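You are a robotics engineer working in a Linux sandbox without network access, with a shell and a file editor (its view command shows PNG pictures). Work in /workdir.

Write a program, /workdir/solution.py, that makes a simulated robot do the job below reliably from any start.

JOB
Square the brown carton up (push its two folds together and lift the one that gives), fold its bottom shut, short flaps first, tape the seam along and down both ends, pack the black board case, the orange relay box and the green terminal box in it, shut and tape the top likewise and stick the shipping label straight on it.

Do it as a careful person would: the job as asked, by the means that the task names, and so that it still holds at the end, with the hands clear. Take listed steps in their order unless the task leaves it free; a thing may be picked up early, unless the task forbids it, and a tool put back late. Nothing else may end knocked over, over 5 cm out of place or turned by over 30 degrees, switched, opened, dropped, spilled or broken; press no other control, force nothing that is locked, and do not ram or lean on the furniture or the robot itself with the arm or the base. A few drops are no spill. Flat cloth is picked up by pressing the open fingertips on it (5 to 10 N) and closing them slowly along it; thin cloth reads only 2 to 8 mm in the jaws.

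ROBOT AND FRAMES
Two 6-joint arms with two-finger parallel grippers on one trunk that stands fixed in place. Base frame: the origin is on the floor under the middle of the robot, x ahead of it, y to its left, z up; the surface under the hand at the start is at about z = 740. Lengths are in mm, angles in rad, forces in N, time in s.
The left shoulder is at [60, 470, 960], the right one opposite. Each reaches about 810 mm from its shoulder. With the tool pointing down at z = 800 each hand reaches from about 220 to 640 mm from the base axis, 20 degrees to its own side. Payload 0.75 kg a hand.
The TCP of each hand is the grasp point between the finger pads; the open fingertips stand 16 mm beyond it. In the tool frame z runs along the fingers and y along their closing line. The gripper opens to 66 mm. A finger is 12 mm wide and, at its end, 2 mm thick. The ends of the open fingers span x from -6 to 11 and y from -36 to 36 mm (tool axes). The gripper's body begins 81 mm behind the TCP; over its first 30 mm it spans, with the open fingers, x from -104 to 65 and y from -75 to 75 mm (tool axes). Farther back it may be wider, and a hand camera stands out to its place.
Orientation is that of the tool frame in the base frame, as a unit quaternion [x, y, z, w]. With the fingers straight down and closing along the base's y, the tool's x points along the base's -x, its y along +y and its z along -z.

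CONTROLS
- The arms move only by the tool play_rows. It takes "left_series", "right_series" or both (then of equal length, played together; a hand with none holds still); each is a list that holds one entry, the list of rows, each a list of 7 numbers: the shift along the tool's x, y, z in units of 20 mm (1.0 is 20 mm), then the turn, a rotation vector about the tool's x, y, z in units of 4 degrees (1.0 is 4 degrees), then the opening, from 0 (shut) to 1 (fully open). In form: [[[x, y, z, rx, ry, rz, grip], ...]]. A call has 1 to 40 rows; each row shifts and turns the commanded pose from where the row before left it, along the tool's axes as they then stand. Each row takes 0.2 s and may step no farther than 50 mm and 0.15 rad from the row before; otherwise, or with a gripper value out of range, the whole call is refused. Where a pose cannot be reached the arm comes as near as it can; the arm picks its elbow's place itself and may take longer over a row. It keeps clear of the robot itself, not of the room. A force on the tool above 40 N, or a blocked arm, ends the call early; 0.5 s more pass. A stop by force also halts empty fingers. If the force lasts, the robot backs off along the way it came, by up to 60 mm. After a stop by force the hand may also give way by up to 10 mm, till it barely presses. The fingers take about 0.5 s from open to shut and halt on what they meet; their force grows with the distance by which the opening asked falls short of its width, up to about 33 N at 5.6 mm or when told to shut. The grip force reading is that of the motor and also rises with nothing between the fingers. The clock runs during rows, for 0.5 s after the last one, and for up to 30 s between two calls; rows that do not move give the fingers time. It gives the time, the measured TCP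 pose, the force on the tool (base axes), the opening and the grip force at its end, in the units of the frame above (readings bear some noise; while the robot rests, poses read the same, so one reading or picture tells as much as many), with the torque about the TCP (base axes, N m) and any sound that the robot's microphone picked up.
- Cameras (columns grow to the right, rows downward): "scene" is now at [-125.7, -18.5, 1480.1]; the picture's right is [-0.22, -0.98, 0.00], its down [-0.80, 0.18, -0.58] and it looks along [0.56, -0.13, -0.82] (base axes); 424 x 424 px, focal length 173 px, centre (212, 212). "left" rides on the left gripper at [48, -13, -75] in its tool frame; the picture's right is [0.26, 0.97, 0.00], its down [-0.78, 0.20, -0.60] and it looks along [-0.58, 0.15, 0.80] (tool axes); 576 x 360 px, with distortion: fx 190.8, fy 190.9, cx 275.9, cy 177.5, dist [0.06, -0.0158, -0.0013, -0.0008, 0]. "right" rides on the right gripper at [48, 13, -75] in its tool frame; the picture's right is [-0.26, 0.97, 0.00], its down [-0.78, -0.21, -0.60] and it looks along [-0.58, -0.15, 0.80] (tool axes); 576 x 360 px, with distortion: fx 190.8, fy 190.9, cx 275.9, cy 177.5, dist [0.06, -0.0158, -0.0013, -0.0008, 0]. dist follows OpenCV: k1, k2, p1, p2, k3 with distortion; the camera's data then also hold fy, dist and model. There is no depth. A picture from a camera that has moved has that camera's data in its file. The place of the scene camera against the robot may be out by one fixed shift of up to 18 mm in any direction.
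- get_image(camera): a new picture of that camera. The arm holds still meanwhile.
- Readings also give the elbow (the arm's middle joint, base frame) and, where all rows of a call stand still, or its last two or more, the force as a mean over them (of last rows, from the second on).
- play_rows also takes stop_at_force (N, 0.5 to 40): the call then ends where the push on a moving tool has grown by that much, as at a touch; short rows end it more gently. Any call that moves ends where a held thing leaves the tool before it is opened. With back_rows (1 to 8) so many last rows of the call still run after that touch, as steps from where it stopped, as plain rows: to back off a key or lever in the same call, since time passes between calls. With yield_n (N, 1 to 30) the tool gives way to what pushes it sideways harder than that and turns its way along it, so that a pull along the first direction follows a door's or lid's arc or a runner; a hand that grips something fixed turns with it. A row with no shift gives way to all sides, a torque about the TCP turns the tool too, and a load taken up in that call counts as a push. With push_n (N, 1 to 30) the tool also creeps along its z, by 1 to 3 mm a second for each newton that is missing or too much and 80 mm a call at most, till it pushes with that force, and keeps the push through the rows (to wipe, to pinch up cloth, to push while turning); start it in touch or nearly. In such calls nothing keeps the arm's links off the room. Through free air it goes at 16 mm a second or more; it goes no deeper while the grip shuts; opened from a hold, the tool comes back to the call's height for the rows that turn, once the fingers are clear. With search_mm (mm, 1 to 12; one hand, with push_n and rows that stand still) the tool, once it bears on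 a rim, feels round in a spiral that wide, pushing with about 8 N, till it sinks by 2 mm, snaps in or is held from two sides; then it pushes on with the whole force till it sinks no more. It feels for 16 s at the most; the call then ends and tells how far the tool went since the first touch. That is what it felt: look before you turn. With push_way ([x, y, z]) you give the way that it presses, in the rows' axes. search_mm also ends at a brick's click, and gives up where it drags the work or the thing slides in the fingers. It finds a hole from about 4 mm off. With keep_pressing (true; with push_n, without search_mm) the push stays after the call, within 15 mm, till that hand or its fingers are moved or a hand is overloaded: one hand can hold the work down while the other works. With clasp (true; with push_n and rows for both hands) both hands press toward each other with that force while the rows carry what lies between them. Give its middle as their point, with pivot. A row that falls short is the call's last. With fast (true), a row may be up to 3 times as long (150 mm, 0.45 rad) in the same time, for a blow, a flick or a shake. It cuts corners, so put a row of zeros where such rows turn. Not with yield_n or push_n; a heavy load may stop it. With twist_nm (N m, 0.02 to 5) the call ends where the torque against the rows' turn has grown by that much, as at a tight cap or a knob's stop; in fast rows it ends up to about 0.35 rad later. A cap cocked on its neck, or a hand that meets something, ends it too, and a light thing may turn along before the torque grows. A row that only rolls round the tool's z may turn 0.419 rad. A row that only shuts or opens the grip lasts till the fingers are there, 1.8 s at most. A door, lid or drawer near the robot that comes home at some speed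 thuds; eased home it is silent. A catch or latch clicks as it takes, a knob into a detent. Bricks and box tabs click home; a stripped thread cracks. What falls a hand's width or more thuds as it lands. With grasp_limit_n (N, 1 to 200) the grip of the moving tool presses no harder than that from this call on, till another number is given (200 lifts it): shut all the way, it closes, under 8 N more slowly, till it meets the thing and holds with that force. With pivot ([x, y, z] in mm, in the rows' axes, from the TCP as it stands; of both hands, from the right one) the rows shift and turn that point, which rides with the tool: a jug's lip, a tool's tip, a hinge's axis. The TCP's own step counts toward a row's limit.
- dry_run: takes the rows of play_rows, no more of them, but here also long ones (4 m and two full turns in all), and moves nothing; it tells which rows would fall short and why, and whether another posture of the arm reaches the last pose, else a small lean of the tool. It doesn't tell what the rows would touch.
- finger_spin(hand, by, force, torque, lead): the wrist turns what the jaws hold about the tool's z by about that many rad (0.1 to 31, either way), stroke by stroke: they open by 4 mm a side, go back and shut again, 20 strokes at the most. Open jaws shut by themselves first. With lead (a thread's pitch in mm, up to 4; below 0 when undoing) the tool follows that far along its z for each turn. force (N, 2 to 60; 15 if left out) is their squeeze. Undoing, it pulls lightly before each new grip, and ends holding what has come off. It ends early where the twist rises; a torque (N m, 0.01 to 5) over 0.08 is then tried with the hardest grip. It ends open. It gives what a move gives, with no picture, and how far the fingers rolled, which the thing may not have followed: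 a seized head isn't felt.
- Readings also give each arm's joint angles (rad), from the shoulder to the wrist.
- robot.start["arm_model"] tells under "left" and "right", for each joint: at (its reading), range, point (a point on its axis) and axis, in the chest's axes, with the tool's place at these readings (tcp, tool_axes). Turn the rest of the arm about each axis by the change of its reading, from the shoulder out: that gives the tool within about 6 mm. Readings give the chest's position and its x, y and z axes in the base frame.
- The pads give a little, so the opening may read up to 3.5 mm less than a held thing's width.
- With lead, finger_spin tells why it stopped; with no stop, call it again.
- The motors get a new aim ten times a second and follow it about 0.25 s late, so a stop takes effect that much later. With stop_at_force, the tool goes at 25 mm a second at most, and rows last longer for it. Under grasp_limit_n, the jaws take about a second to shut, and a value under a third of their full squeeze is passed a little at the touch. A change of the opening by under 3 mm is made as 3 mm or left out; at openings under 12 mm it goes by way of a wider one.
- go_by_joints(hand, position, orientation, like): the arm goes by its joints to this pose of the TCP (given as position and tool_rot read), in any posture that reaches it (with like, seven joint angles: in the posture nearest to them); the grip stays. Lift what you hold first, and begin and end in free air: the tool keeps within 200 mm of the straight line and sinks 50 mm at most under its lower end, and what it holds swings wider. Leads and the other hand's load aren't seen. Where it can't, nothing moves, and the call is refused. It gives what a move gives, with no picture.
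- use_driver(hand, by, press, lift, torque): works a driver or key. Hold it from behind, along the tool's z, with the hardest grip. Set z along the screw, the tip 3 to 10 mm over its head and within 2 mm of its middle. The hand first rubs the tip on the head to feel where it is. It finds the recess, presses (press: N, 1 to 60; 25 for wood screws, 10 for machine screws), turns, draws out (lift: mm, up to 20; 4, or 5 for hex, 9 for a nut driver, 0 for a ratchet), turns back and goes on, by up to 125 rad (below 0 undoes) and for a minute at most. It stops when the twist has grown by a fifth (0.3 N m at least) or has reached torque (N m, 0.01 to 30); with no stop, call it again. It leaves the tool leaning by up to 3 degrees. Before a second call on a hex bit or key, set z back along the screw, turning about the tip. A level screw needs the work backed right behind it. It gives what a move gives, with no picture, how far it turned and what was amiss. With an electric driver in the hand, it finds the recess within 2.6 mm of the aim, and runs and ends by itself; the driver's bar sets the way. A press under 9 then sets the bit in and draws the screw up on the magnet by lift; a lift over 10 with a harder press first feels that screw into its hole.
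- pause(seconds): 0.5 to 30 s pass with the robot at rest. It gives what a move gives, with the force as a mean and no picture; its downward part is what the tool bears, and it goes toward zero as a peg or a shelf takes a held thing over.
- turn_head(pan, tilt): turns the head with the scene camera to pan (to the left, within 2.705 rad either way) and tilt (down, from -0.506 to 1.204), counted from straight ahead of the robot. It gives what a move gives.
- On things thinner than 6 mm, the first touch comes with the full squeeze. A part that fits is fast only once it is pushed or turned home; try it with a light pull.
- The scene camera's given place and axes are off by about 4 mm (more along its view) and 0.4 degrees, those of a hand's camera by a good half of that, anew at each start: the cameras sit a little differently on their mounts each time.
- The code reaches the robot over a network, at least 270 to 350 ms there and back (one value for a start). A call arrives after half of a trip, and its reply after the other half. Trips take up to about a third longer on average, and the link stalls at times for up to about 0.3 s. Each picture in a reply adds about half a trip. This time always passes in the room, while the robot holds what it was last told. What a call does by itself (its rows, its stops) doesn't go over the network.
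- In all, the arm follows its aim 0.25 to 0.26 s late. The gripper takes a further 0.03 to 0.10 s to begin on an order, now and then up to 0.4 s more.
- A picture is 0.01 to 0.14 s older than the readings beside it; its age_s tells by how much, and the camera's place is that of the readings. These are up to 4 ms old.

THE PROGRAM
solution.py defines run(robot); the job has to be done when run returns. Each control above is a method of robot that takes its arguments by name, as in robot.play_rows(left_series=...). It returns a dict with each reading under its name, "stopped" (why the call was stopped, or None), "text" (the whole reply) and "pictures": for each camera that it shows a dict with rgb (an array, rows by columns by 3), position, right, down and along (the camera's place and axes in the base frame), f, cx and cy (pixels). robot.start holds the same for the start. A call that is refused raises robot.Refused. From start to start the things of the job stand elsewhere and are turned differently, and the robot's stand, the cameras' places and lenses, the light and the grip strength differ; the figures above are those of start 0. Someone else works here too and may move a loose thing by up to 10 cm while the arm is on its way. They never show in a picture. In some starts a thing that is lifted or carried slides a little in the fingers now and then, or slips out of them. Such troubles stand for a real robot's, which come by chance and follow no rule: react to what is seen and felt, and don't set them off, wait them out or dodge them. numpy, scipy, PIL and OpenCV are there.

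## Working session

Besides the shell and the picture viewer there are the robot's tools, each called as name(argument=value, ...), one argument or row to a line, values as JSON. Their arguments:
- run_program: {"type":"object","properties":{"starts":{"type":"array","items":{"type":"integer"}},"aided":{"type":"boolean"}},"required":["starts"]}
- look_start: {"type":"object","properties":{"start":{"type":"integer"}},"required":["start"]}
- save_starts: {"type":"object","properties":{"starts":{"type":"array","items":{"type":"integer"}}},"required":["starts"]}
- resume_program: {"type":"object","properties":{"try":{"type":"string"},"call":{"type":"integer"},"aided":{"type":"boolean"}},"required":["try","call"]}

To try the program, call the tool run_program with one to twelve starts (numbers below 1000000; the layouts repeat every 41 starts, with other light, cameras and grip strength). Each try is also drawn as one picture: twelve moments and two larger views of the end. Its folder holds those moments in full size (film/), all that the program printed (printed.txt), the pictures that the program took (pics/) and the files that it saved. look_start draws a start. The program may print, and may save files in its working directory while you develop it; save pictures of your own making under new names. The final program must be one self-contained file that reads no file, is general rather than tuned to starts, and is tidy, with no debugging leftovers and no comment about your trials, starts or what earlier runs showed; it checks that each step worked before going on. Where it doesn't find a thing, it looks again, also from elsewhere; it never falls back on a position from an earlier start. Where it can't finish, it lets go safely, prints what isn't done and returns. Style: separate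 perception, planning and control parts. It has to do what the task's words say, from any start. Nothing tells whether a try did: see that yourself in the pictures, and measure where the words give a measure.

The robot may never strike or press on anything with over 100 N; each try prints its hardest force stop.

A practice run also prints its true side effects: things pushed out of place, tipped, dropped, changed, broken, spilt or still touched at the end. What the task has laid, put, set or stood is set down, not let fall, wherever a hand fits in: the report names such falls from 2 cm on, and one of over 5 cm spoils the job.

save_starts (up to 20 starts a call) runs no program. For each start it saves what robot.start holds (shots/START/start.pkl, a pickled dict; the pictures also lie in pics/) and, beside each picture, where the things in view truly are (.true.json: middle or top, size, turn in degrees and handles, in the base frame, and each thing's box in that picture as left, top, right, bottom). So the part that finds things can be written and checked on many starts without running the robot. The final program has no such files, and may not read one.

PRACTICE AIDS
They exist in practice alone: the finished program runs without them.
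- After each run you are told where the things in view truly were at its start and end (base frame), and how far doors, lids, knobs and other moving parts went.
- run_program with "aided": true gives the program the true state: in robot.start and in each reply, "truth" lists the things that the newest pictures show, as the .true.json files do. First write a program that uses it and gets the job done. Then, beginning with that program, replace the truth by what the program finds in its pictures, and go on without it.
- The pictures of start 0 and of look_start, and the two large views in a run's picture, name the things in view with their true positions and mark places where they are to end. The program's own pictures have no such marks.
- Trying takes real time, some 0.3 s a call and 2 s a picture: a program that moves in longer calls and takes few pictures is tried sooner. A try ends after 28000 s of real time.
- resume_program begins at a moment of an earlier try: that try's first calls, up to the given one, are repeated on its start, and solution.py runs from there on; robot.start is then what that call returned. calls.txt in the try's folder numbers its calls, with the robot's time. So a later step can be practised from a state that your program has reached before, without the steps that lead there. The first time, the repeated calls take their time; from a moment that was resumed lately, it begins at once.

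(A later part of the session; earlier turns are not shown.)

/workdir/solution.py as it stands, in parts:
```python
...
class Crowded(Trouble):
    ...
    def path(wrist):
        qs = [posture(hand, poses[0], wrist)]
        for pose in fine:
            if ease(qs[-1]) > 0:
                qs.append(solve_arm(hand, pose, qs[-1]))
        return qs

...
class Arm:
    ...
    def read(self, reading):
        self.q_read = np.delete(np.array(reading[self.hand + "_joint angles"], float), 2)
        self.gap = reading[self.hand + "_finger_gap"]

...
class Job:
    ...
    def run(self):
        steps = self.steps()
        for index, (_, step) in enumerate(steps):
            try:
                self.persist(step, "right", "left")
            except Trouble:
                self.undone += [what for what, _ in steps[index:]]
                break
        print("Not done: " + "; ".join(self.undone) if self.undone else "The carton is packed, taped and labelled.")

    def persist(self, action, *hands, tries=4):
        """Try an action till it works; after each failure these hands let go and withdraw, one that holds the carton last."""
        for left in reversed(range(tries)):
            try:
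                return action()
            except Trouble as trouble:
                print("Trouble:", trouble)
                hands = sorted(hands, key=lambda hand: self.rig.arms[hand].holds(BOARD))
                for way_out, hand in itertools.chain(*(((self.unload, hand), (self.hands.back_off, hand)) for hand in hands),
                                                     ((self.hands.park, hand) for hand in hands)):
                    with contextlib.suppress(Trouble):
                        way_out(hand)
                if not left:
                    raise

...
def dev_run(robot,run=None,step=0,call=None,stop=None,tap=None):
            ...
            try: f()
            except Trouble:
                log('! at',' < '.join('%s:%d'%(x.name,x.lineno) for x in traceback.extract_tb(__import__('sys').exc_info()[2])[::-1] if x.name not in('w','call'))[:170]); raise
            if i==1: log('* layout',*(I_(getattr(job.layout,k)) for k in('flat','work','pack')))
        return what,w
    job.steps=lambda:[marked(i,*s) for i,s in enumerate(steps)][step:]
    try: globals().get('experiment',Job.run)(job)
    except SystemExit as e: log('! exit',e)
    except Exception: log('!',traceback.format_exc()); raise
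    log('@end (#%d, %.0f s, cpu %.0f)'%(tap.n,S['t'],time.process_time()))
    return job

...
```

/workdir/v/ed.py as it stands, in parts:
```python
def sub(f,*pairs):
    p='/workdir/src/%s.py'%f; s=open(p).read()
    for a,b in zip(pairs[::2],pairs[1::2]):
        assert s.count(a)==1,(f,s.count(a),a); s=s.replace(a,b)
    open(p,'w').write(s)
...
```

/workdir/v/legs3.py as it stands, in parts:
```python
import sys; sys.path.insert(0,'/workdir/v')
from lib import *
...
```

```bash
cd /workdir && cat src/head.py src/geo.py src/plan.py src/hands.py
```

```text
import contextlib
import copy
import dataclasses
import functools
import itertools
import types

import cv2
import numpy as np
from scipy.spatial.transform import Rotation
# ---------------------------------------------------------------- geometry
X, Y, Z = np.eye(3)
HANDS = ("left", "right")


def vec(*v):
    return np.array(v, float)


def unit(v):
    v = np.asarray(v, float)
    return v / np.linalg.norm(v)


def rot(axis, degrees):
    return Rotation.from_rotvec(unit(axis) * np.radians(degrees)).as_matrix()


def rotvec(R):
    return Rotation.from_matrix(R).as_rotvec()


def from_rotvec(v):
    return Rotation.from_rotvec(v).as_matrix()


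def axes(z, x=None, y=None):
    """Right-handed axes with the given z, and x (or y) as near as can be to the one given."""
    z = unit(z)
    if x is not None:
        x = unit(x - z * (x @ z))
        y = np.cross(z, x)
    else:
        y = unit(y - z * (y @ z))
        x = np.cross(y, z)
    return np.column_stack([x, y, z])


class Pose:
    """A place and an orientation; a @ b chains two, a @ points carries points."""

    def __init__(self, p=(0, 0, 0), R=np.eye(3)):
        self.p, self.R = np.array(p, float), np.array(R, float)

    def __matmul__(self, other):
        if isinstance(other, Pose):
            return Pose(self.p + self.R @ other.p, self.R @ other.R)
        return np.asarray(other, float) @ self.R.T + self.p

    def inv(self):
        return Pose(-self.R.T @ self.p, self.R.T)

    def shifted(self, d):
        return Pose(self.p + d, self.R)

    def backed(self, mm):
        return Pose(self.p - mm * self.R[:, 2], self.R)

    def turned(self, R, about):
        return Pose(about + R @ (self.p - about), R @ self.R)

    def toward(self, other, t):
        return Pose(self.p + t * (other.p - self.p), self.R @ from_rotvec(t * rotvec(self.R.T @ other.R)))

    def gap(self, other):
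        """Distance (mm) and angle (degrees) to another pose."""
        return np.linalg.norm(other.p - self.p), np.degrees(np.linalg.norm(rotvec(self.R.T @ other.R)))

    def near(self, other, mm, degrees):
        return (vec(*self.gap(other)) < (mm, degrees)).all()


def wrap(degrees, period=360):
    return (degrees + period / 2) % period - period / 2


# ---------------------------------------------------------------- arm kinematics
SHOULDER = {"left": vec(60, 470, 960), "right": vec(60, -470, 960)}
SENSE = {"left": -1, "right": 1}
ELBOW_OFFSET, UPPER_ARM, FOREARM, HAND_LENGTH = 59.55, 300.0, 300.0, 199.7
JOINT_LOW = vec(-3.054, -1.815, 0.035, -3.054, -1.833, -3.054)
JOINT_HIGH = vec(3.054, 1.222, 3.107, 3.054, 2.199, 3.054)


def _rz(a):
    c, s = np.cos(a), np.sin(a)
    return np.array([[c, -s, 0], [s, c, 0], [0, 0, 1]])


def _ry(a):
    c, s = np.cos(a), np.sin(a)
    return np.array([[c, 0, s], [0, 1, 0], [-s, 0, c]])


def arm_chain(hand, q):
    """Elbow, wrist and tool pose at the six joint angles q."""
    s = SENSE[hand]
    R = _rz(s * q[0]) @ _ry(q[1])
    elbow = SHOULDER[hand] + R @ vec(ELBOW_OFFSET, 0, UPPER_ARM)
    R = R @ _ry(q[2])
    wrist = elbow + FOREARM * R[:, 2]
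    R = R @ _rz(s * q[3]) @ _ry(q[4]) @ _rz(s * q[5])
    return elbow, wrist, Pose(wrist + HAND_LENGTH * R[:, 2], R)


def tool_pose(hand, q):
    return arm_chain(hand, q)[2]


def joint_torques(hand, q, forces):
    """The torques (N m) that forces (last joint affected, point, vector) put on the joints."""
    s, shoulder = SENSE[hand], SHOULDER[hand]
    elbow, wrist, tool = arm_chain(hand, q)
    across, along = _rz(s * q[0])[:, 1], unit(wrist - elbow)
    pitch = from_rotvec(along * s * q[3]) @ across
    spins = np.array([s * Z, across, across, s * along, pitch, s * tool.R[:, 2]])
    points = np.array([shoulder, shoulder, elbow, wrist, wrist, wrist])
    return sum(1e-3 * (np.cross(at - points, force) * spins).sum(1) * (np.arange(6) <= last) for last, at, force in forces)


def weight_torques(hand, q):
    """The torques that the arm's own weight puts on its joints."""
    elbow, wrist, tool = arm_chain(hand, q)
    return joint_torques(hand, q, [(1, 0.33 * SHOULDER[hand] + 0.67 * elbow, -7.75 * Z),
                                   (2, 0.38 * elbow + 0.62 * wrist, -7.16 * Z), (4, tool @ vec(-13, 0, -89), -8.44 * Z)])


def solve_arm(hand, pose, near=None):
    """Elbow-up joint angles for a tool pose, the wrist as near as can be to `near`; None if too far."""
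    s = SENSE[hand]
    w = pose.p - HAND_LENGTH * pose.R[:, 2] - SHOULDER[hand]
    upper, bend = np.hypot(ELBOW_OFFSET, UPPER_ARM), np.arctan2(ELBOW_OFFSET, UPPER_ARM)
    c = (w @ w - upper ** 2 - FOREARM ** 2) / (2 * upper * FOREARM)
    if abs(c) > 1:
        return None
    knee = np.arccos(c)
    swing = np.arctan2(w[1], w[0])
    lift = np.arctan2(np.hypot(w[0], w[1]), w[2]) - np.arctan2(FOREARM * np.sin(knee), upper + FOREARM * c)
    M = (_rz(swing) @ _ry(lift + knee)).T @ pose.R
    a, b, g = np.arctan2(M[1, 2], M[0, 2]), np.arccos(np.clip(M[2, 2], -1, 1)), np.arctan2(M[2, 1], -M[2, 0])
    near = vec(0, 0, 0, 0, 1, 0) if near is None else near
    options = []
    for wrist in ((a, b, g), (a + np.pi, -b, g + np.pi)):
        q = vec(s * swing, lift - bend, knee + bend, s * wrist[0], wrist[1], s * wrist[2])
        q[[3, 5]] = near[[3, 5]] + wrap(q[[3, 5]] - near[[3, 5]], 2 * np.pi)
        options.append(q)
    return min(options, key=lambda q: np.abs(q - near)[3:].sum())


def joint_room(q):
    """How far (rad) the nearest joint is from its end, or the elbow from being stretched."""
    if q is None:
        return -1.0
    return min((q - JOINT_LOW).min(), (JOINT_HIGH - q).min(), q[2] - 0.3)
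# ---------------------------------------------------------------- planning: room for the arms
FURNITURE = [block((200, -1500, 600), (1100, 600, BENCH)), block((-200, -640, 770), (180, 640, 835))]      # bench, robot's stand
PARK = vec(-0.1, -0.55, 1.5, 0, 1.5, 0)        # a posture that leaves the bench in the scene camera's view
JOINT_PACE = vec(16, 16, 14, 9, 9, 8)          # rows per rad
WRISTS = vec(0, 0, 0, 0, 1, 0), vec(0, 0, 0, np.pi, -1, np.pi)     # bent the usual way, and the other way


class Trouble(Exception):
    """Something did not work."""


class Crowded(Trouble):
    """There is no room for a thing."""


def choose(options, merit, enough):
    """The first option whose merit is enough, else the one with the most; and that merit.

    The merit may yield several terms, of which the least counts."""
    best, most = None, -np.inf
    for option in options:
        terms, least = merit(option), np.inf
        for term in terms if isinstance(terms, types.GeneratorType) else [terms]:
            least = min(least, term)
            if least <= most:
                break
        else:
            best, most = option, least
        if most >= enough:
            break
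    return best, most


def distances(points, blocks):
    """How far each point is from each block; below zero inside it."""
    R, p, half = (np.array(part) for part in zip(*((pose.R, pose.p, half) for pose, half in blocks)))
    beyond = np.abs((points[None] - p[:, None]) @ R) - half[:, None]
    return np.linalg.norm(np.maximum(beyond, 0), axis=2) + np.minimum(beyond.max(2), 0)


def clearances(hand, q, skin, blocks):
    """How far each block is from the forearm and from the skin, which are points in the tool frame."""
    elbow, wrist, tool = arm_chain(hand, q)
    points = np.vstack([tool @ skin, np.linspace(elbow, wrist, 7)])
    return (distances(points, blocks) - np.r_[np.zeros(len(skin)), np.full(7, 38.0)]).min(1)


def between(a, b, mm, degrees):
    """Poses from just after a up to b, no farther apart than that."""
    count = int(np.max(vec(*a.gap(b)) / (mm, degrees))) + 1
    return [a.toward(b, k / count) for k in range(1, count + 1)]


def posture(hand, pose, wrist=WRISTS[0]):
    """The joint angles for a pose with the wrist bent that way, or None."""
    q = solve_arm(hand, pose, wrist)
    if q is not None:
        if q[4] * wrist[4] < 0:
            q[3:] = q[3] + np.pi, -q[4], q[5] + np.pi
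        q[[3, 5]] = wrap(q[[3, 5]], 2 * np.pi)
    return q


def ease(q):
    """How far (rad) a posture is from the joints' ends, from a straight wrist and from meeting the robot's body."""
    if q is None:
        return -1.0
    wrist = _ry(q[1]) @ vec(ELBOW_OFFSET + FOREARM * np.sin(q[2]), 0, UPPER_ARM + FOREARM * np.cos(q[2]))
    return min(joint_room(q), abs(q[4]) - 0.1, (np.hypot(wrist[0], max(0, wrist[2] - 60)) - 135) / 200)


def follow(hand, poses, bent=0):
    """Joint angles along a list of poses, and their least ease.

    The wrist is bent as the sign of bent says if that is possible, else the usual way if that will do."""
    fine = [pose for a, b in zip(poses, poses[1:]) for pose in between(a, b, 40, 8)]

    def path(wrist):
        qs = [posture(hand, poses[0], wrist)]
        for pose in fine:
            if ease(qs[-1]) > 0:
                qs.append(solve_arm(hand, pose, qs[-1]))
        return qs

    usual, other = ((qs, min(map(ease, qs))) for qs in map(path, WRISTS))
    kept = usual if bent > 0 else other
    if bent and kept[1] > 0.05:
        return kept
    return other if usual[1] < min(0.15, other[1] - 0.02) else usual


def hub(q):
    """A posture high above the bench, with the wrist bent a little the same way as in q."""
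    return vec(-0.1, -0.4, 1.9, 0, 0.4 * np.sign(q[4]), 0)


def find_route(hand, start, end, skin, blocks, margin=25.0):
    """Joint angles to go through from start to end, clear of the blocks; nearer only close to either end."""
    near = [(clearances(hand, q, skin, blocks) - 3, tool_pose(hand, q).p) for q in (start, end)]
    random = np.random.default_rng(1)

    def clear(a, b):
        for q in random.permutation(np.linspace(a, b, int(np.abs((b - a) * JOINT_PACE).max() * 1.5) + 2)):
            need = np.minimum(*(least + 0.1 * np.linalg.norm(tool_pose(hand, q).p - p) for least, p in near))
            if (clearances(hand, q, skin, blocks) < np.minimum(need, margin)).any():
                return False
        return True

    def nearby(q, spread):
        for _ in range(30):
            pose = tool_pose(hand, q + random.normal(size=6) * random.uniform(0, spread)).backed(random.uniform(0, 100))
            via = solve_arm(hand, pose.shifted(random.uniform(0, 200) * Z), q)
            if ease(via) > 0.15 and via[4] * end[4] > 0:
                return via
        return q

    def length(way):
        return np.linalg.norm(np.diff([start] + way, axis=0) * JOINT_PACE, axis=1).sum()

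    if clear(start, end):
        return [end]
    ways = [[nearby(start + random.uniform() * (end - start), 0.3), end] for _ in range(80)]
    ways += [[nearby(start, 0.2), nearby(end, 0.2), end] for _ in range(250)]
    ways += [[nearby(start, 0.1), hub(end), nearby(end, 0.1), end] for _ in range(60)]
    for way in sorted(ways, key=length):
        if all(clear(a, b) for a, b in zip([start] + way, way)):
            return way
    raise Trouble(f"there is no clear way for the {hand} arm")


def in_sight(hand, tool, points, opening=OPEN):
    """Which points a hand's camera sees past its own fingers."""
    camera = tool @ CAMERA[hand]
    c = camera.inv() @ points
    framed = (np.abs(c[:, 0]) < 1.2 * c[:, 2]) & (np.abs(c[:, 1]) < 0.8 * c[:, 2])
    return framed & ~rays_hit(finger_blocks(tool, opening), camera.p, points, 1)


def viewpoint(hand, start, points, eye, blocks):
    """A posture, clear of the blocks, whose camera shows the points from near that eye; None if there is none."""
    random, best = np.random.default_rng(3), (np.inf, None)
    for spread in np.linspace(0, 110, 1500):
        offset = random.normal(size=3) * spread
        sight = unit(points.mean(0) - eye - offset) + random.normal(size=3) * 0.25
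        tool = Pose(eye + offset, axes(sight, x=random.normal(size=3))) @ CAMERA[hand].inv()
        q = posture(hand, tool)
        cost = np.linalg.norm(offset) + 2 * np.abs((q - start) * JOINT_PACE).max() if ease(q) > 0.15 else np.inf
        if cost < best[0]:
            cost += 400 * (1 - in_sight(hand, tool, points).mean())
            if cost < best[0] and clearances(hand, q, hand_points(OPEN), blocks).min() > 30:
                best = (cost, q)
    return best[1]


def calibration_postures(hand, flat, blocks, count=8):
    """A tour of postures from which the flat carton tells most about the joints' zeros and the camera's mount."""
    base = resting(*flat.place) @ Pose(WIDTH / 2 * X)
    rim = base @ np.vstack([lattice((-185, 185, 7), (-124, 124, 2), (8, 8, 1)), lattice((-185, 185, 2), (-80, 80, 4), (8, 8, 1))])
    across = np.array([base.R[:, 1]] * 14 + [base.R[:, 0]] * 8)
    random, options = np.random.default_rng(2), []

    def information(q, seen):
        def pixels(x, points):
            camera = tool_pose(hand, q + x[:6] * ZERO_SPREAD) @ CAMERA[hand] @ small_pose(x[6:] * MOUNT_SPREAD)
            c = camera.inv() @ points[seen]
            return 190 * c[:, :2] / c[:, 2:]

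        at = pixels(np.zeros(12), rim)
        normal = pixels(np.zeros(12), rim + across) - at
        normal /= np.linalg.norm(normal, axis=1)[:, None]
        slopes = np.array([((pixels(1e-3 * e, rim) - at) * normal).sum(1) for e in np.eye(12)]) / 1e-3
        return slopes @ slopes.T

    for _ in range(8000):
        eye = base.p + random.uniform((-220, -300, 170), (150, 420, 380))
        sight = base.p + random.normal(size=3) * vec(50, 50, 0) - eye
        tool = Pose(eye, axes(sight, x=random.normal(size=3))) @ CAMERA[hand].inv()
        q = posture(hand, tool)
        if len(options) < 150 and ease(q) > 0.25 and abs(q[3]) < 2 and abs(q[5]) < 2.5:
            seen = in_sight(hand, tool, rim)
            if seen.sum() >= 13 and clearances(hand, q, hand_points(OPEN), blocks).min() > 50:
                options.append((q, information(q, seen)))
    if len(options) < count:
        raise Trouble(f"the {hand} hand cannot look at the carton")
    known, chosen, tour = np.eye(12), [], [PARK]
    for _ in range(count):
        q, gain = options.pop(int(np.argmax([np.linalg.slogdet(known + gain)[1] for _, gain in options])))
        known, chosen = known + gain, chosen + [q]
    while chosen:
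        tour.append(chosen.pop(int(np.argmin([np.abs((q - tour[-1]) * JOINT_PACE).max() for q in chosen]))))
    return tour[1:]


def waypoints(way, pose=None, opening=None, push=None):
    """A hand's part of a stage, spelt out as (pose, opening, push); what a waypoint leaves out stays as it was."""
    spelt = []
    for point in [] if way is None else way if isinstance(way, list) else [way]:
        for item in point if isinstance(point, tuple) else (point,):
            if isinstance(item, Pose):
                pose = item
            elif np.ndim(item):
                push = item
            else:
                opening = float(np.clip(item, 0, OPEN))
        spelt.append((pose, opening, push))
    return spelt


def course(plan, hand):
    """The poses that a plan takes a hand through, each with its opening."""
    spelt = [(None, OPEN, None)]
    for stage in plan:
        spelt += waypoints(stage.get(hand), *spelt[-1])
    return [(pose, opening) for pose, opening, _ in spelt if pose is not None]


def follow_plan(hand, plan, bent=0):
    return follow(hand, [pose for pose, _ in course(plan, hand)], bent)


def ease_of(plan):
    return min(follow_plan(hand, plan)[1] for hand in HANDS if course(plan, hand))


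def sweep(plan, load=np.zeros((0, 3))):
    """The points that the hands pass in a plan, with a load in the right one."""
    cloud = []
    for hand in HANDS:
        way = course(plan, hand)
        for (a, _), (b, opening) in zip(way[:1] + way, way):
            skin = np.vstack([hand_points(opening)] + [load] * (hand == "right"))
            cloud += [pose @ skin for pose in between(a, b, 30, 12)]
    return np.vstack(cloud)
# ---------------------------------------------------------------- control: moving through the room
LOW_THINGS = block((200, -1500, 600), (1100, 600, BENCH + 60))          # what may lie on the bench unseen
FAR_THINGS = block((600, -1500, 600), (1100, 600, BENCH + 270))         # and stand at its back


class Hands:
    """Takes the arms through plans, and through free air to where those begin."""

    def __init__(self, rig, world):
        self.rig, self.world, self.arms = rig, world, rig.arms

    def obstacles(self, hand):
        other = self.arms["left" if hand == "right" else "right"]
        return (FURNITURE + [LOW_THINGS, self.world.map.leaflet if self.world.map else FAR_THINGS] + self.world.blocks()
                + arm_blocks(other.hand, other.goal, other.gap) + self.world.load(other.hand, other.target))

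    def travel(self, hand, q, margin=25, rest=0):
        arm, blocks = self.arms[hand], self.obstacles(hand)
        skin = np.vstack([hand_points(arm.gap)] + [points_on([item]) for item in self.world.load(hand, Pose())])
        if arm.goal[4] * q[4] < 0:
            self.rig.swing(hand, find_route(hand, arm.goal, hub(arm.goal), skin, blocks, margin))
            self.rig.jump(hand, hub(q))
        self.rig.swing(hand, find_route(hand, arm.goal, q, skin, blocks, margin), rest)

    def park(self, *hands):
        for arm in map(self.arms.get, hands):
            if not np.allclose(arm.goal, PARK, atol=0.1):
                self.travel(arm.hand, PARK, 40)
            if not arm.exact:
                self.rig.jump(arm.hand, PARK + 0.05 * np.eye(6)[4])

    def approach(self, plan):
        """Bring the hands to where a plan begins, in postures that last through it."""
        hands = [hand for hand in HANDS if course(plan[:1], hand)]
        for hand in hands:
            path, room = follow_plan(hand, plan, self.arms[hand].goal[4] * (hand in self.world.loads))
            opening = course(plan, hand)[0][1]
            if room <= 0:
                raise Trouble(f"the {hand} arm cannot reach all the way")
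            if hand not in self.world.loads and opening != self.arms[hand].opening:
                self.rig.move(**{hand: opening})
            self.travel(hand, path[0])
        self.rig.settle(*hands)

    def perform(self, plan):
        for stage in plan:
            self.rig.move(**stage)

    def run(self, plan):
        self.approach(plan)
        self.perform(plan[1:])

    def point_camera(self, hand, points, eye):
        """Show some points to a free hand's camera, from near that eye; whether that can be done."""
        q = viewpoint(hand, self.arms[hand].goal, points, eye, self.obstacles(hand))
        if q is not None:
            self.rig.move(**{hand: OPEN})
            self.travel(hand, q, rest=1)
        return q is not None

    def back_off(self, hand, mm=60):
        """Stop pushing, open the fingers a little if they hold something, and draw the hand back."""
        arm = self.arms[hand]
        if arm.gap > arm.opening + 1:
            self.rig.move(**{hand: (arm.gap + 27, NO_PUSH)}, rest=1)
        self.world.loads.pop(hand, None)
        ways = ([arm.pose.backed(15 * share), arm.pose.backed(mm * share).shifted(mm * (1 - share) * Z)] for share in (1, 0.5, 0))
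        way, _ = choose(ways, lambda way: joint_room(solve_arm(hand, way[-1], arm.goal)), 0.02)
        self.rig.move(**{hand: [(way[0], NO_PUSH), way[1]]}, pace=10)
```

```bash
cd /workdir && sed -n '63,216p;250,360p' src/job.py; sed -n '/def open_wide/,$p' src/job.py
```

```text
    # ---- looking for things
    def find(self, name, spot, hands):
        """Look till spot(view) has found it: with the scene camera, again with these hands out of the way, then with theirs."""
        if spot(self.rig.look("scene")):
            return
        self.hands.park(*hands)
        if spot(self.rig.look("scene")):
            return
        for hand in hands:
            for aside in (0, 250, 450):
                middle = vec(450, -100 - SENSE[hand] * aside, BENCH)
                if (self.hands.point_camera(hand, middle + lattice((-130, 130, 2), (-130, 130, 2), (0, 0, 1)), middle + vec(-60, 0, 330))
                        and spot(self.rig.look(hand))):
                    return self.hands.park(hand)
            self.hands.park(hand)
        raise Trouble(f"the {name} is not to be seen")

    def idle(self):
        """The hands that neither hold nor press anything."""
        return [hand for hand, arm in self.rig.arms.items()
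                if not (hand in self.world.loads or arm.push.any() or arm.gap > arm.opening + 1)]

    def find_thing(self, shape):
        self.find(shape.name, lambda view: self.eyes.thing(view, shape), self.idle())
        return self.world.places[shape]

    def find_box(self, name):
        """Find a box, and give the shape in which it lies. A lost one may lie any way up, which only a close look tells."""
        if box := self.world.box(name):
            with contextlib.suppress(Trouble):
                self.find_thing(box)
                return box
            del self.world.places[box]
        self.find(name, lambda view: self.eyes.thing(view, *BOXES[name]), self.idle())
        box = self.world.box(name)
        pose = self.world.places[box]
        for hand in sorted(self.idle(), key=lambda hand: SENSE[hand] * (pose.p[1] + 60)):
            if self.hands.point_camera(hand, pose @ points_on(box.hull), pose @ (210 * Z)):
                seen = self.eyes.thing(self.rig.look(hand), *BOXES[name])
                self.hands.park(hand)
                if seen:
                    break
        return self.world.box(name)

    def find_carton(self, *guesses, give=5.0):
        guesses = guesses or [self.world.carton]
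        self.world.carton = guesses[0]
        self.find("carton", lambda view: self.eyes.carton(view, guesses, give), self.idle())
        return self.world.carton

    def find_lying(self, likeliest):
        return self.find_carton(likeliest, *(likeliest.but(angle=angle) for angle in (30, 2, 60, 80, 15, 45, 100)), give=8)

    def find_flaps(self):
        """Find the standing carton, whose upper flaps have sprung back as far as they have been folded."""
        carton = sprung(self.world.carton)
        front, right, _, left = carton.upper
        return self.find_carton(carton, *(carton.but(upper=(front, right, back, left)) for back in (5, 48) if front > 40))

    def aim(self, planner, look):
        """Go to where a plan begins and look again, till what it is for is seen where the plan has it. Gives the plan."""
        plan = planner()
        for _ in range(4):
            self.hands.approach(plan)
            look()
            plan = planner()
            if all(self.rig.arms[hand].target.near(course(plan, hand)[0][0], 20, 12) for hand in HANDS if hand in plan[0]):
                return plan
        raise Trouble("a thing does not stay in its place")

    def aim_at(self, shape, hand, planner):
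        return self.aim(lambda: planner(self.world.places[shape]), lambda: self.eyes.closely(shape, hand) or self.find_thing(shape))

    def aim_at_carton(self, planner):
        return self.aim(lambda: planner(self.world.carton), self.find_carton)

    def calibrate(self):
        self.hands.park(*HANDS)
        self.find("flat carton", self.eyes.flat_carton, HANDS)
        views = self.eyes.views(["scene"], Carton)
        for hand in HANDS:
            for q in calibration_postures(hand, self.world.carton, self.hands.obstacles(hand)):
                self.hands.travel(hand, q, margin=50, rest=1)
                views += self.eyes.views([hand], Carton)
            self.hands.park(hand)
        self.eyes.calibrate(views)

    def survey(self):
        self.find_carton()
        for shape in [FEEDER, GUN] + [shapes[0] for shapes in reversed(BOXES.values())]:
            self.find_thing(shape)
        self.hands.park(*HANDS)
        self.eyes.bench()
        self.layout = Layout(self.world)

    # ---- small things
    def pick_box(self, hand, box, grip):
        """Take a box with that grip, or the same from its other end if it has been turned."""
        first = self.world.places[box]

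        def planner(pose):
            self.taken_from = pose @ Pose(R=rot(Z, 180 * int(pose.R[:, 0] @ first.R[:, 0] < 0)))
            if pose.gap(first)[0] > 12 and grasp_merit(hand, self.taken_from @ grip, self.world.blocks(box)) < -0.5:
                raise Trouble(f"the {box.name} is out of the {hand} hand's reach")
            return plan_picking(hand, box, self.taken_from, grip)

        plan = self.aim_at(box, hand, planner)
        self.layout.caution += 5
        self.hands.perform(plan[:3])
        self.layout.caution = 0.0
        self.hands.perform(plan[3:])
        self.world.loads[hand] = box, grip
        del self.world.places[box]

    def set_box_down(self, hand, box, goal):
        self.hands.run(plan_placing(hand, box, goal, self.world.loads[hand][1]))
        del self.world.loads[hand]
        self.world.places[box] = goal

    def nudge(self, box):
        pose, (plan, goal) = self.world.places[box], self.layout.choose_nudge(box)
        self.hands.approach(plan)
        if self.find_thing(box).gap(pose)[0] < 10:
            self.hands.perform(plan[1:])
            self.world.places[box] = goal
        self.hands.park(*self.idle())

    def move_box(self, name, choose_move, good):
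        """Move a box, from hand to hand if need be, till its place is good. Gives its shape."""
        for _ in range(6):
            box = self.find_box(name)
            pose = self.world.places[box]
            if good(box, pose):
                return box
            if not pick_merit(box, pose, self.layout.beside(box)):
                self.nudge(box)
                continue
            move = choose_move(box)
            if move is None:
                break
            hand, grip, goal = move
            self.pick_box(hand, box, grip)
            self.set_box_down(hand, box, goal)
            self.hands.park(hand)
        raise Crowded(f"there is no good place for the {name}")

    def make_room(self, cloud):
        """Move the gun and the boxes out of a cloud of points."""
        if room_for(GUN, self.find_thing(GUN), cloud) < 12:
            self.slide_gun(self.layout.choose_gun_rest(self.world.places[GUN], np.vstack([cloud, self.layout.taken])))
        for name in sorted(filter(self.world.box, BOXES), key=lambda name: -self.world.places[self.world.box(name)].p[1]):
            self.persist(lambda: self.move_box(name, lambda box: self.layout.choose_parking(box, cloud),
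                                               lambda box, pose: room_for(box, pose, cloud) > 10), *HANDS, tries=3)
    # ---- the carton
    def drag(self):
        """Drag the flat carton to where it can be squared."""
        for _ in range(8):
            flat = self.find_carton()
            if self.layout.suits(flat):
                return self.make_room(squaring_sweep(flat, self.layout.work))
            plan, goal = self.layout.choose_drag(flat)
            self.make_room(low(sweep(plan), shifting_sweep(flat, flat.place, goal.place)))
            self.hands.approach(plan)
            if self.find_carton().pose.gap(flat.pose)[0] < 15:
                self.hands.perform(plan[1:])
                self.world.carton = goal
            self.hands.park(*HANDS)
        raise Trouble("the flat carton does not come to its place")

    def square_up(self):
        def planner(carton):
            if carton.angle < 10 and not self.layout.suits(carton):
                raise Trouble("the flat carton has been moved")
            return Squaring(carton).plan()

        if self.find_lying(self.world.carton).angle < 10:
            self.drag()
        if self.world.carton.angle < 76:
            self.aim_at_carton(planner)
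            self.hands.perform(Squaring(self.world.carton).feeling())
            self.push_folds(Squaring(self.world.carton, self.right.miss[2] + self.fold_rise))
            self.hands.park("left")
            self.find_lying(squared(self.world.carton))
        if abs(self.world.carton.angle - 90) > 14:
            raise Trouble(f"the carton's corner stands at {self.world.carton.angle:.0f} degrees")

    def push_folds(self, squaring):
        def excess():
            """How much farther apart than planned the hands are."""
            return self.left.pose.gap(self.right.pose)[0] - self.left.target.gap(self.right.target)[0]

        self.hands.perform(squaring.gripping())
        before = excess()
        if before < -20:
            self.fold_rise = max(self.fold_rise - 1.5, -1)
            raise Trouble("a fingertip has missed its fold")
        self.hands.perform(squaring.opening())
        if not -20 < excess() - before < 7:
            self.fold_rise = min(self.fold_rise + 1.2, 4.5)
            self.hands.perform(squaring.giving_up())
            raise Trouble("the carton does not give")
        self.hands.perform(squaring.finishing())

    def stand_up(self):
        carton = self.world.carton
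        standing = carton.but(place=self.layout.work, stance=BOTTOM_UP)
        if self.find_carton(carton, standing).stance == LYING:
            self.hands.perform(self.aim_at_carton(lambda lying: plan_standing(lying, standing)))
            if self.find_carton(standing, carton).stance == LYING:
                raise Trouble("the carton still lies")

    def bring_carton(self, place, *pinch):
        """Bring the standing carton to a place by its back flap; it is left held with that pinch."""
        taken = pinch
        for _ in range(7):
            carton = self.find_carton()
            goal = carton.but(place=place)
            if not self.right.holds(BOARD):
                taken = choose_pinch(carton, goal, pinch)
                self.hands.perform(self.aim_at_carton(lambda carton: plan_pinching(carton, *taken)))
            elif not carton.pose.near(goal.pose, 12, 4):
                self.hands.perform(plan_shifting(carton, self.right.target, goal))
                self.world.carton = goal
            elif taken != pinch:
                self.hands.back_off("right")
            else:
                return carton
        raise Trouble("the carton does not come to its place")

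    def shut(self):
        """Fold the upper flaps in, the short ones first; the left hand is left pressing the long ones down."""
        def folded(**flaps):
            upper = dict(zip(("front", "right", "back", "left"), self.world.carton.upper)) | flaps
            return self.find_carton(self.world.carton.but(angle=90, upper=tuple(upper.values())), give=2)

        if self.find_flaps().upper[BACK] > 35:
            return self.hold_shut()
        pinch = (25, 52, 1) if self.world.carton.stance == BOTTOM_UP else (20, 45, -1)
        self.fold_left_flap(self.bring_carton(self.layout.work, *pinch))
        self.hands.run(plan_right_flap(folded(left=92, back=0), self.left.target))
        self.fold_front_flap(folded(right=80, back=34))
        self.hands.run(plan_back_flap(folded(front=90, right=90, back=15)))
        self.hands.back_off("right", 90)
        folded(back=90)
        self.check_shut()

    def fold_left_flap(self, held):
        carton, plan = pulled_square(held), plan_straddling(held, self.right.target)
        self.hands.approach(plan + plan_left_flap(carton))
        self.hands.perform(plan[1:])
        self.hands.perform(plan_left_flap(carton, self.left.miss @ carton.pose.R[:, 1]))
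        self.hands.back_off("right", 50)

    def fold_front_flap(self, carton):
        """If the flap meets the edge of a short one, the hands are pushed apart; pushing on would wedge a finger."""
        plan = plan_front_flap(carton, self.left.target)
        self.hands.approach(plan)
        self.hands.perform(plan[1:3])
        if carton.stance == BOTTOM_UP and (self.left.miss - self.right.miss) @ carton.pose.R[:, 1] > 3:
            raise Trouble("the front flap jams")
        self.hands.perform(plan[3:])
        if not self.gap_covered():
            raise Trouble("the front flap is not down")

    def open_wide(self):
        """Bend the front flap out, and bring the carton to where the right hand can reach into it."""
        self.hands.park("left")
        if self.find_carton().upper[FRONT] > -15:
            self.hands.run(plan_splaying(self.bring_carton(self.layout.work, -30, 25, -1)))
            self.world.carton = self.world.carton.but(upper=(SPLAYED, 0, 0, 0))
            self.hands.park("left")
        if self.bring_carton(self.layout.pack, -30, 25, -1).upper[FRONT] > -15:
            raise Trouble("the front flap does not stay out")
        self.hands.back_off("right")

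    def pack(self, name):
        def packing(box, pose):
            return choose_packing_grip(box, pose, self.layout.beside(box))

        def hand_over():
            return self.move_box(name, self.layout.choose_handing, lambda box, pose: packing(box, pose)[1] > 3)

        if self.find_carton().pose.gap(self.world.carton.but(place=self.layout.pack).pose)[0] > 30:
            self.open_wide()
        if not self.world.box(name) and self.is_packed(name):
            return
        try:
            box = hand_over()
        except Crowded:
            self.make_room(handing_sweep(self.find_box(name)))
            box = hand_over()
        grip = packing(box, self.world.places[box])[0]
        self.pick_box("right", box, grip)
        self.hands.perform(self.aim_at_carton(lambda carton: plan_packing(carton, box, grip)))
        del self.world.loads["right"]
        if not self.is_packed(name) and self.eyes.thing(self.rig.look("scene"), *BOXES[name]):
            raise Trouble(f"the {name} is not in the carton")

    def is_packed(self, name):
        """Whether the right hand's camera shows a box's paint in the carton."""
        inside = self.world.carton.pose @ lattice((-102, 102, 52), (-68, 68, 35), (-18, -18, 1))
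        seen = (self.hands.point_camera("right", inside[::37], self.world.carton.top @ (200 * Z))
                and self.eyes.share("right", inside, BOXES[name][0].paint) > 0.02)
        self.hands.park("right")
        return seen

    def stick_label(self):
        if not self.label_cover() > 0.4:
            if self.label_turn is None:
                self.label_turn = self.take_label()
            self.world.loads["left"] = LABEL, label_grip(15, self.label_turn)
            self.hands.perform(self.aim_at_carton(lambda carton: plan_label_laying(label_goal(carton), self.label_turn)))
            del self.world.loads["left"]
            self.label_turn = None
        self.hands.run(plan_steadying(self.world.carton, *BESIDE_LABEL))
        self.hands.run(plan_label_pressing(label_goal(self.world.carton)))
        self.hands.back_off("left")
        if self.label_cover() < 0.6:
            raise Trouble("the label is not on the carton")

    def take_label(self):
        """Make room for the left hand at the feeder, and draw the label from it. Gives the hand's turn on it."""
        feeder = self.find_thing(FEEDER)
        self.carry_for(self.layout.label_merits)
        carton = self.world.carton
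        turn, _ = choose_label_turn(feeder, carton)
        plan = self.aim(lambda: plan_label_taking(self.world.places[FEEDER], turn) + plan_label_laying(label_goal(carton), turn),
                        lambda: self.find_thing(FEEDER))
        self.hands.perform(plan[:len(plan_label_taking(feeder, turn))])
        if self.eyes.share("left", self.left.pose @ label_grip(15, turn).inv() @ label_spots(0.4), "print") < 0.2:
            raise Trouble("there is no label in the fingers")
        return turn

    def label_cover(self):
        """The share of the label's place on the carton that shows it."""
        self.hands.park(*HANDS)
        return self.eyes.share("scene", label_goal(self.find_carton()) @ label_spots(0.75), "print", Carton)


def run(robot):
    Job(robot).run()
```

```bash
cd /workdir && python3 - <<'E'
import sys; sys.path.insert(0,'/workdir/v')
from ed import *
s=open('src/head.py').read()
open('src/head.py','w').write('''"""Square a flat carton up, fold and tape its bottom, pack three boxes in it, fold and tape its top, and label it.

The parts, in their order:
  models      the arms' kinematics and the shapes of the carton, the other things and the robot;
  perception  fits those shapes to the pictures, which also calibrates the joints and the cameras;
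  planning    makes the moves of each step and chooses places, grips and clear ways for them;
  control     drives the soft arms through the plans, checks each step and tries it again if it has failed.
Lengths are in mm and forces in N; joint angles are in rad, other angles in degrees.
"""
'''+s)
sub('geo','-- geometry','-- models: geometry','-- arm kinematics',"-- models: the arms' kinematics")
sub('job','''            except Trouble:
                self.undone +=''','''            except Exception:
                self.undone +=''','''            except Trouble as trouble:
                print(''','''            except Exception as trouble:
                print(''',
'"""Try an action till it works; after each failure these hands let go and withdraw, one that holds the carton last."""',
'"""Try an action till it works; after any failure these hands let go and withdraw, one that holds the carton last."""')
E
./mk final; python3 -m pyflakes solution.py 2>&1 | head; awk 'length>135' solution.py | wc -l; grep -n "^# ----" solution.py; grep -n -i -E "start [0-9]|trial|batch|debug|todo|print\(" solution.py; rm -rf /tmp/src_090; cp -r src /tmp/src_090; sed -n 1,58p src/see.py; sed -n '/^class BenchMap/,$p' src/see.py
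```

```text
13:08:21 2707 lines
python3.13: No module named pyflakes
8
22:# ---------------------------------------------------------------- models: geometry
98:# ---------------------------------------------------------------- models: the arms' kinematics
178:# ---------------------------------------------------------------- models: the carton
240:# ---------------------------------------------------------------- models: the other things
308:# ---------------------------------------------------------------- models: the robot's body
341:# ---------------------------------------------------------------- perception: cameras, outlines and patterns
579:# ---------------------------------------------------------------- perception: the things on the bench
755:# ---------------------------------------------------------------- planning: room for the arms
990:# ---------------------------------------------------------------- planning: the moves of each step
1486:# ---------------------------------------------------------------- planning: where things go
1809:# ---------------------------------------------------------------- control: the soft arms
1982:# ---------------------------------------------------------------- control: looking
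2080:# ---------------------------------------------------------------- control: moving through the room
2151:# ---------------------------------------------------------------- control: the job
2185:        print("Not done: " + "; ".join(self.undone) if self.undone else "The carton is packed, taped and labelled.")
2193:                print("Trouble:", trouble)
# ---------------------------------------------------------------- perception: the things on the bench
ZERO_SPREAD = np.radians(vec(2, 2, 2, 4, 3, 3))
MOUNT_SPREAD = vec(2.3, 2.3, 4, 0.25, 0.25, 0.25)
HEAD_SPREAD = vec(11, 11, 12, 0.4, 0.4, 0.4)
WHOLE_BENCH = vec(485, -180), vec(235, 570)    # its middle and half its size
BENCH_PARTS = [(vec(485, y), vec(235, 150)) for y in (240, -40, -320, -600)]
NEARBY = vec(130, 130)


def small_pose(x):
    return Pose(x[:3], from_rotvec(np.radians(x[3:])))


def agreement(counts, least=20):
    """The share of an outline that the views bear out."""
    agree, in_view = counts.sum(0)
    return agree / max(in_view, least)


def calibrate(views, carton):
    """From views of the flat carton: each camera's joint zeros and mount, the carton, and how well each view agrees."""
    def parts(p):
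        return {"left": (p[3:9], small_pose(p[9:15])), "right": (p[15:21], small_pose(p[21:27])), "scene": (None, small_pose(p[27:]))}

    def cameras(p):
        found = parts(p)
        return [view.calibrated(*found[view.camera]) for view in views]

    spread = np.r_[15, 15, 3, ZERO_SPREAD, MOUNT_SPREAD, ZERO_SPREAD, MOUNT_SPREAD, HEAD_SPREAD]
    p, counts = fit_outline(views, lambda p: carton.but(place=p[:3]).painted(), np.r_[carton.place, np.zeros(30)], spread,
                            (36, 28, 20, 14, 10, 6, 4, 3), cameras)
    for view, pose in zip(views, cameras(p)):
        view.pose = pose
    return parts(p), carton.but(place=p[:3]), counts[:, 0] / np.maximum(counts[:, 1], 30)


def white_balance(views, flat):
    """The gains with which one camera shows the bench round the flat carton in its known colour."""
    ring = np.vstack([lattice((-130, 280, 20), (-155, 155, 2), (0, 0, 1)), lattice((-140, 290, 2), (-130, 130, 14), (0, 0, 1))])
    rgb, seen = (np.concatenate(part) for part in zip(*(view.colours(resting(*flat.place) @ ring) for view in views)))
    return PAINTS["bench"][0] / np.median(rgb[seen & (rgb[:, 2] > rgb[:, 0])], axis=0)


def other_way_round(flat):
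    return flat.but(place=np.r_[(resting(*flat.place) @ (WIDTH * X))[:2], wrap(flat.place[2] + 180)])


def slot_darkness(views, flat):
    """How much darker than the card the views are where the flat carton's slots ought to be."""
    slot = lattice((WIDTH - LENGTH / 2, 0, 1), (60, 115, 12), (12, 0, 1))
    slots, ratios = np.vstack([slot, slot * vec(1, -1, 1)]), [1.0]
    for view in views:
        rgb, seen = zip(*(view.colours(resting(*flat.place) @ (slots + offset * X)) for offset in (-16, 16, -3, -1, 1, 3)))
        value = np.mean(rgb, axis=2)
        ratios += list((value[2:].min(0) / (value[:2].min(0) + 1))[seen[0] & seen[1]])
    return 1 - np.median(ratios)


class BenchMap:
    """The bench top as a view shows it round the things on it, given as points, and the leaflet that stands at its back."""
    LOW, HIGH, CELL = vec(100, -1000), vec(900, 550), 5.0

    def __init__(self, view, things):
        rgb, places = view.from_above(BENCH, self.LOW, self.HIGH, self.CELL)
        value = rgb.sum(2) + 1
        tint = (rgb[..., 2] - rgb[..., 0]) / value
        covered = rays_hit([(pose, half + 14) for pose, half in view.hidden], view.pose.p, places.reshape(-1, 3)).reshape(tint.shape)
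        x, y = places[..., 0], places[..., 1]
        middle = ~covered & (np.abs(x - 450) < 130) & (np.abs(y + 250) < 420) & (tint > 0.03)
        bare = (np.abs(tint - np.median(tint[middle])) < 0.042) & (value > 0.5 * np.median(value[middle]))
        other = cv2.morphologyEx(np.uint8(~bare & ~covered), cv2.MORPH_OPEN, np.ones((9, 15))) > 0
        back = other & (x > 520) & (y > -480) & (y < 60)
        foot = x[back].min() if back.any() else self.HIGH[0]
        side = y[back & (x < foot + 70)].max() if back.any() else 0
        self.leaflet = Pose((foot, side - 230, BENCH), rot(Y, 27)) @ Pose((100, 0, 120)), vec(100, 230, 180)
        _, patches = cv2.connectedComponents(cv2.morphologyEx(np.uint8(bare & ~covered), cv2.MORPH_OPEN, np.ones((5, 5))))
        top = places[np.isin(patches, patches[middle & (patches > 0)])]
        self.near, self.left = np.percentile(top[:, 0], 0.5) - 5, max(top[:, 1].max() + 5, things[:, 1].max() - 10)

    def free(self, points):
        """How far each point lies within the bench's near and left edges."""
        return np.minimum(points[:, 0] - self.near, self.left - points[:, 1])


class World:
    """What is known of the bench: the carton, the things that rest on it and the things in the hands."""

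    def __init__(self):
        self.carton, self.map = None, None
        self.places = {}                       # a shape's pose
        self.loads = {}                        # for a hand: a shape and the tool's pose on it

    def blocks(self, *without):
        blocks = [] if self.carton is None or Carton in without else self.carton.blocks()
        return blocks + [item for shape, pose in self.places.items() if shape not in without for item in placed(pose, shape.hull)]

    def box(self, name):
        """The shape in which a box lies on the bench; None if it is not known to lie there."""
        return next((box for box in BOXES[name] if box in self.places), None)

    def load(self, hand, tool, *without):
        """The blocks of what a hand holds when its tool is there."""
        shape, grip = self.loads.get(hand, (None, None))
        return [] if shape is None or shape in without else placed(tool @ grip.inv(), shape.hull)
```

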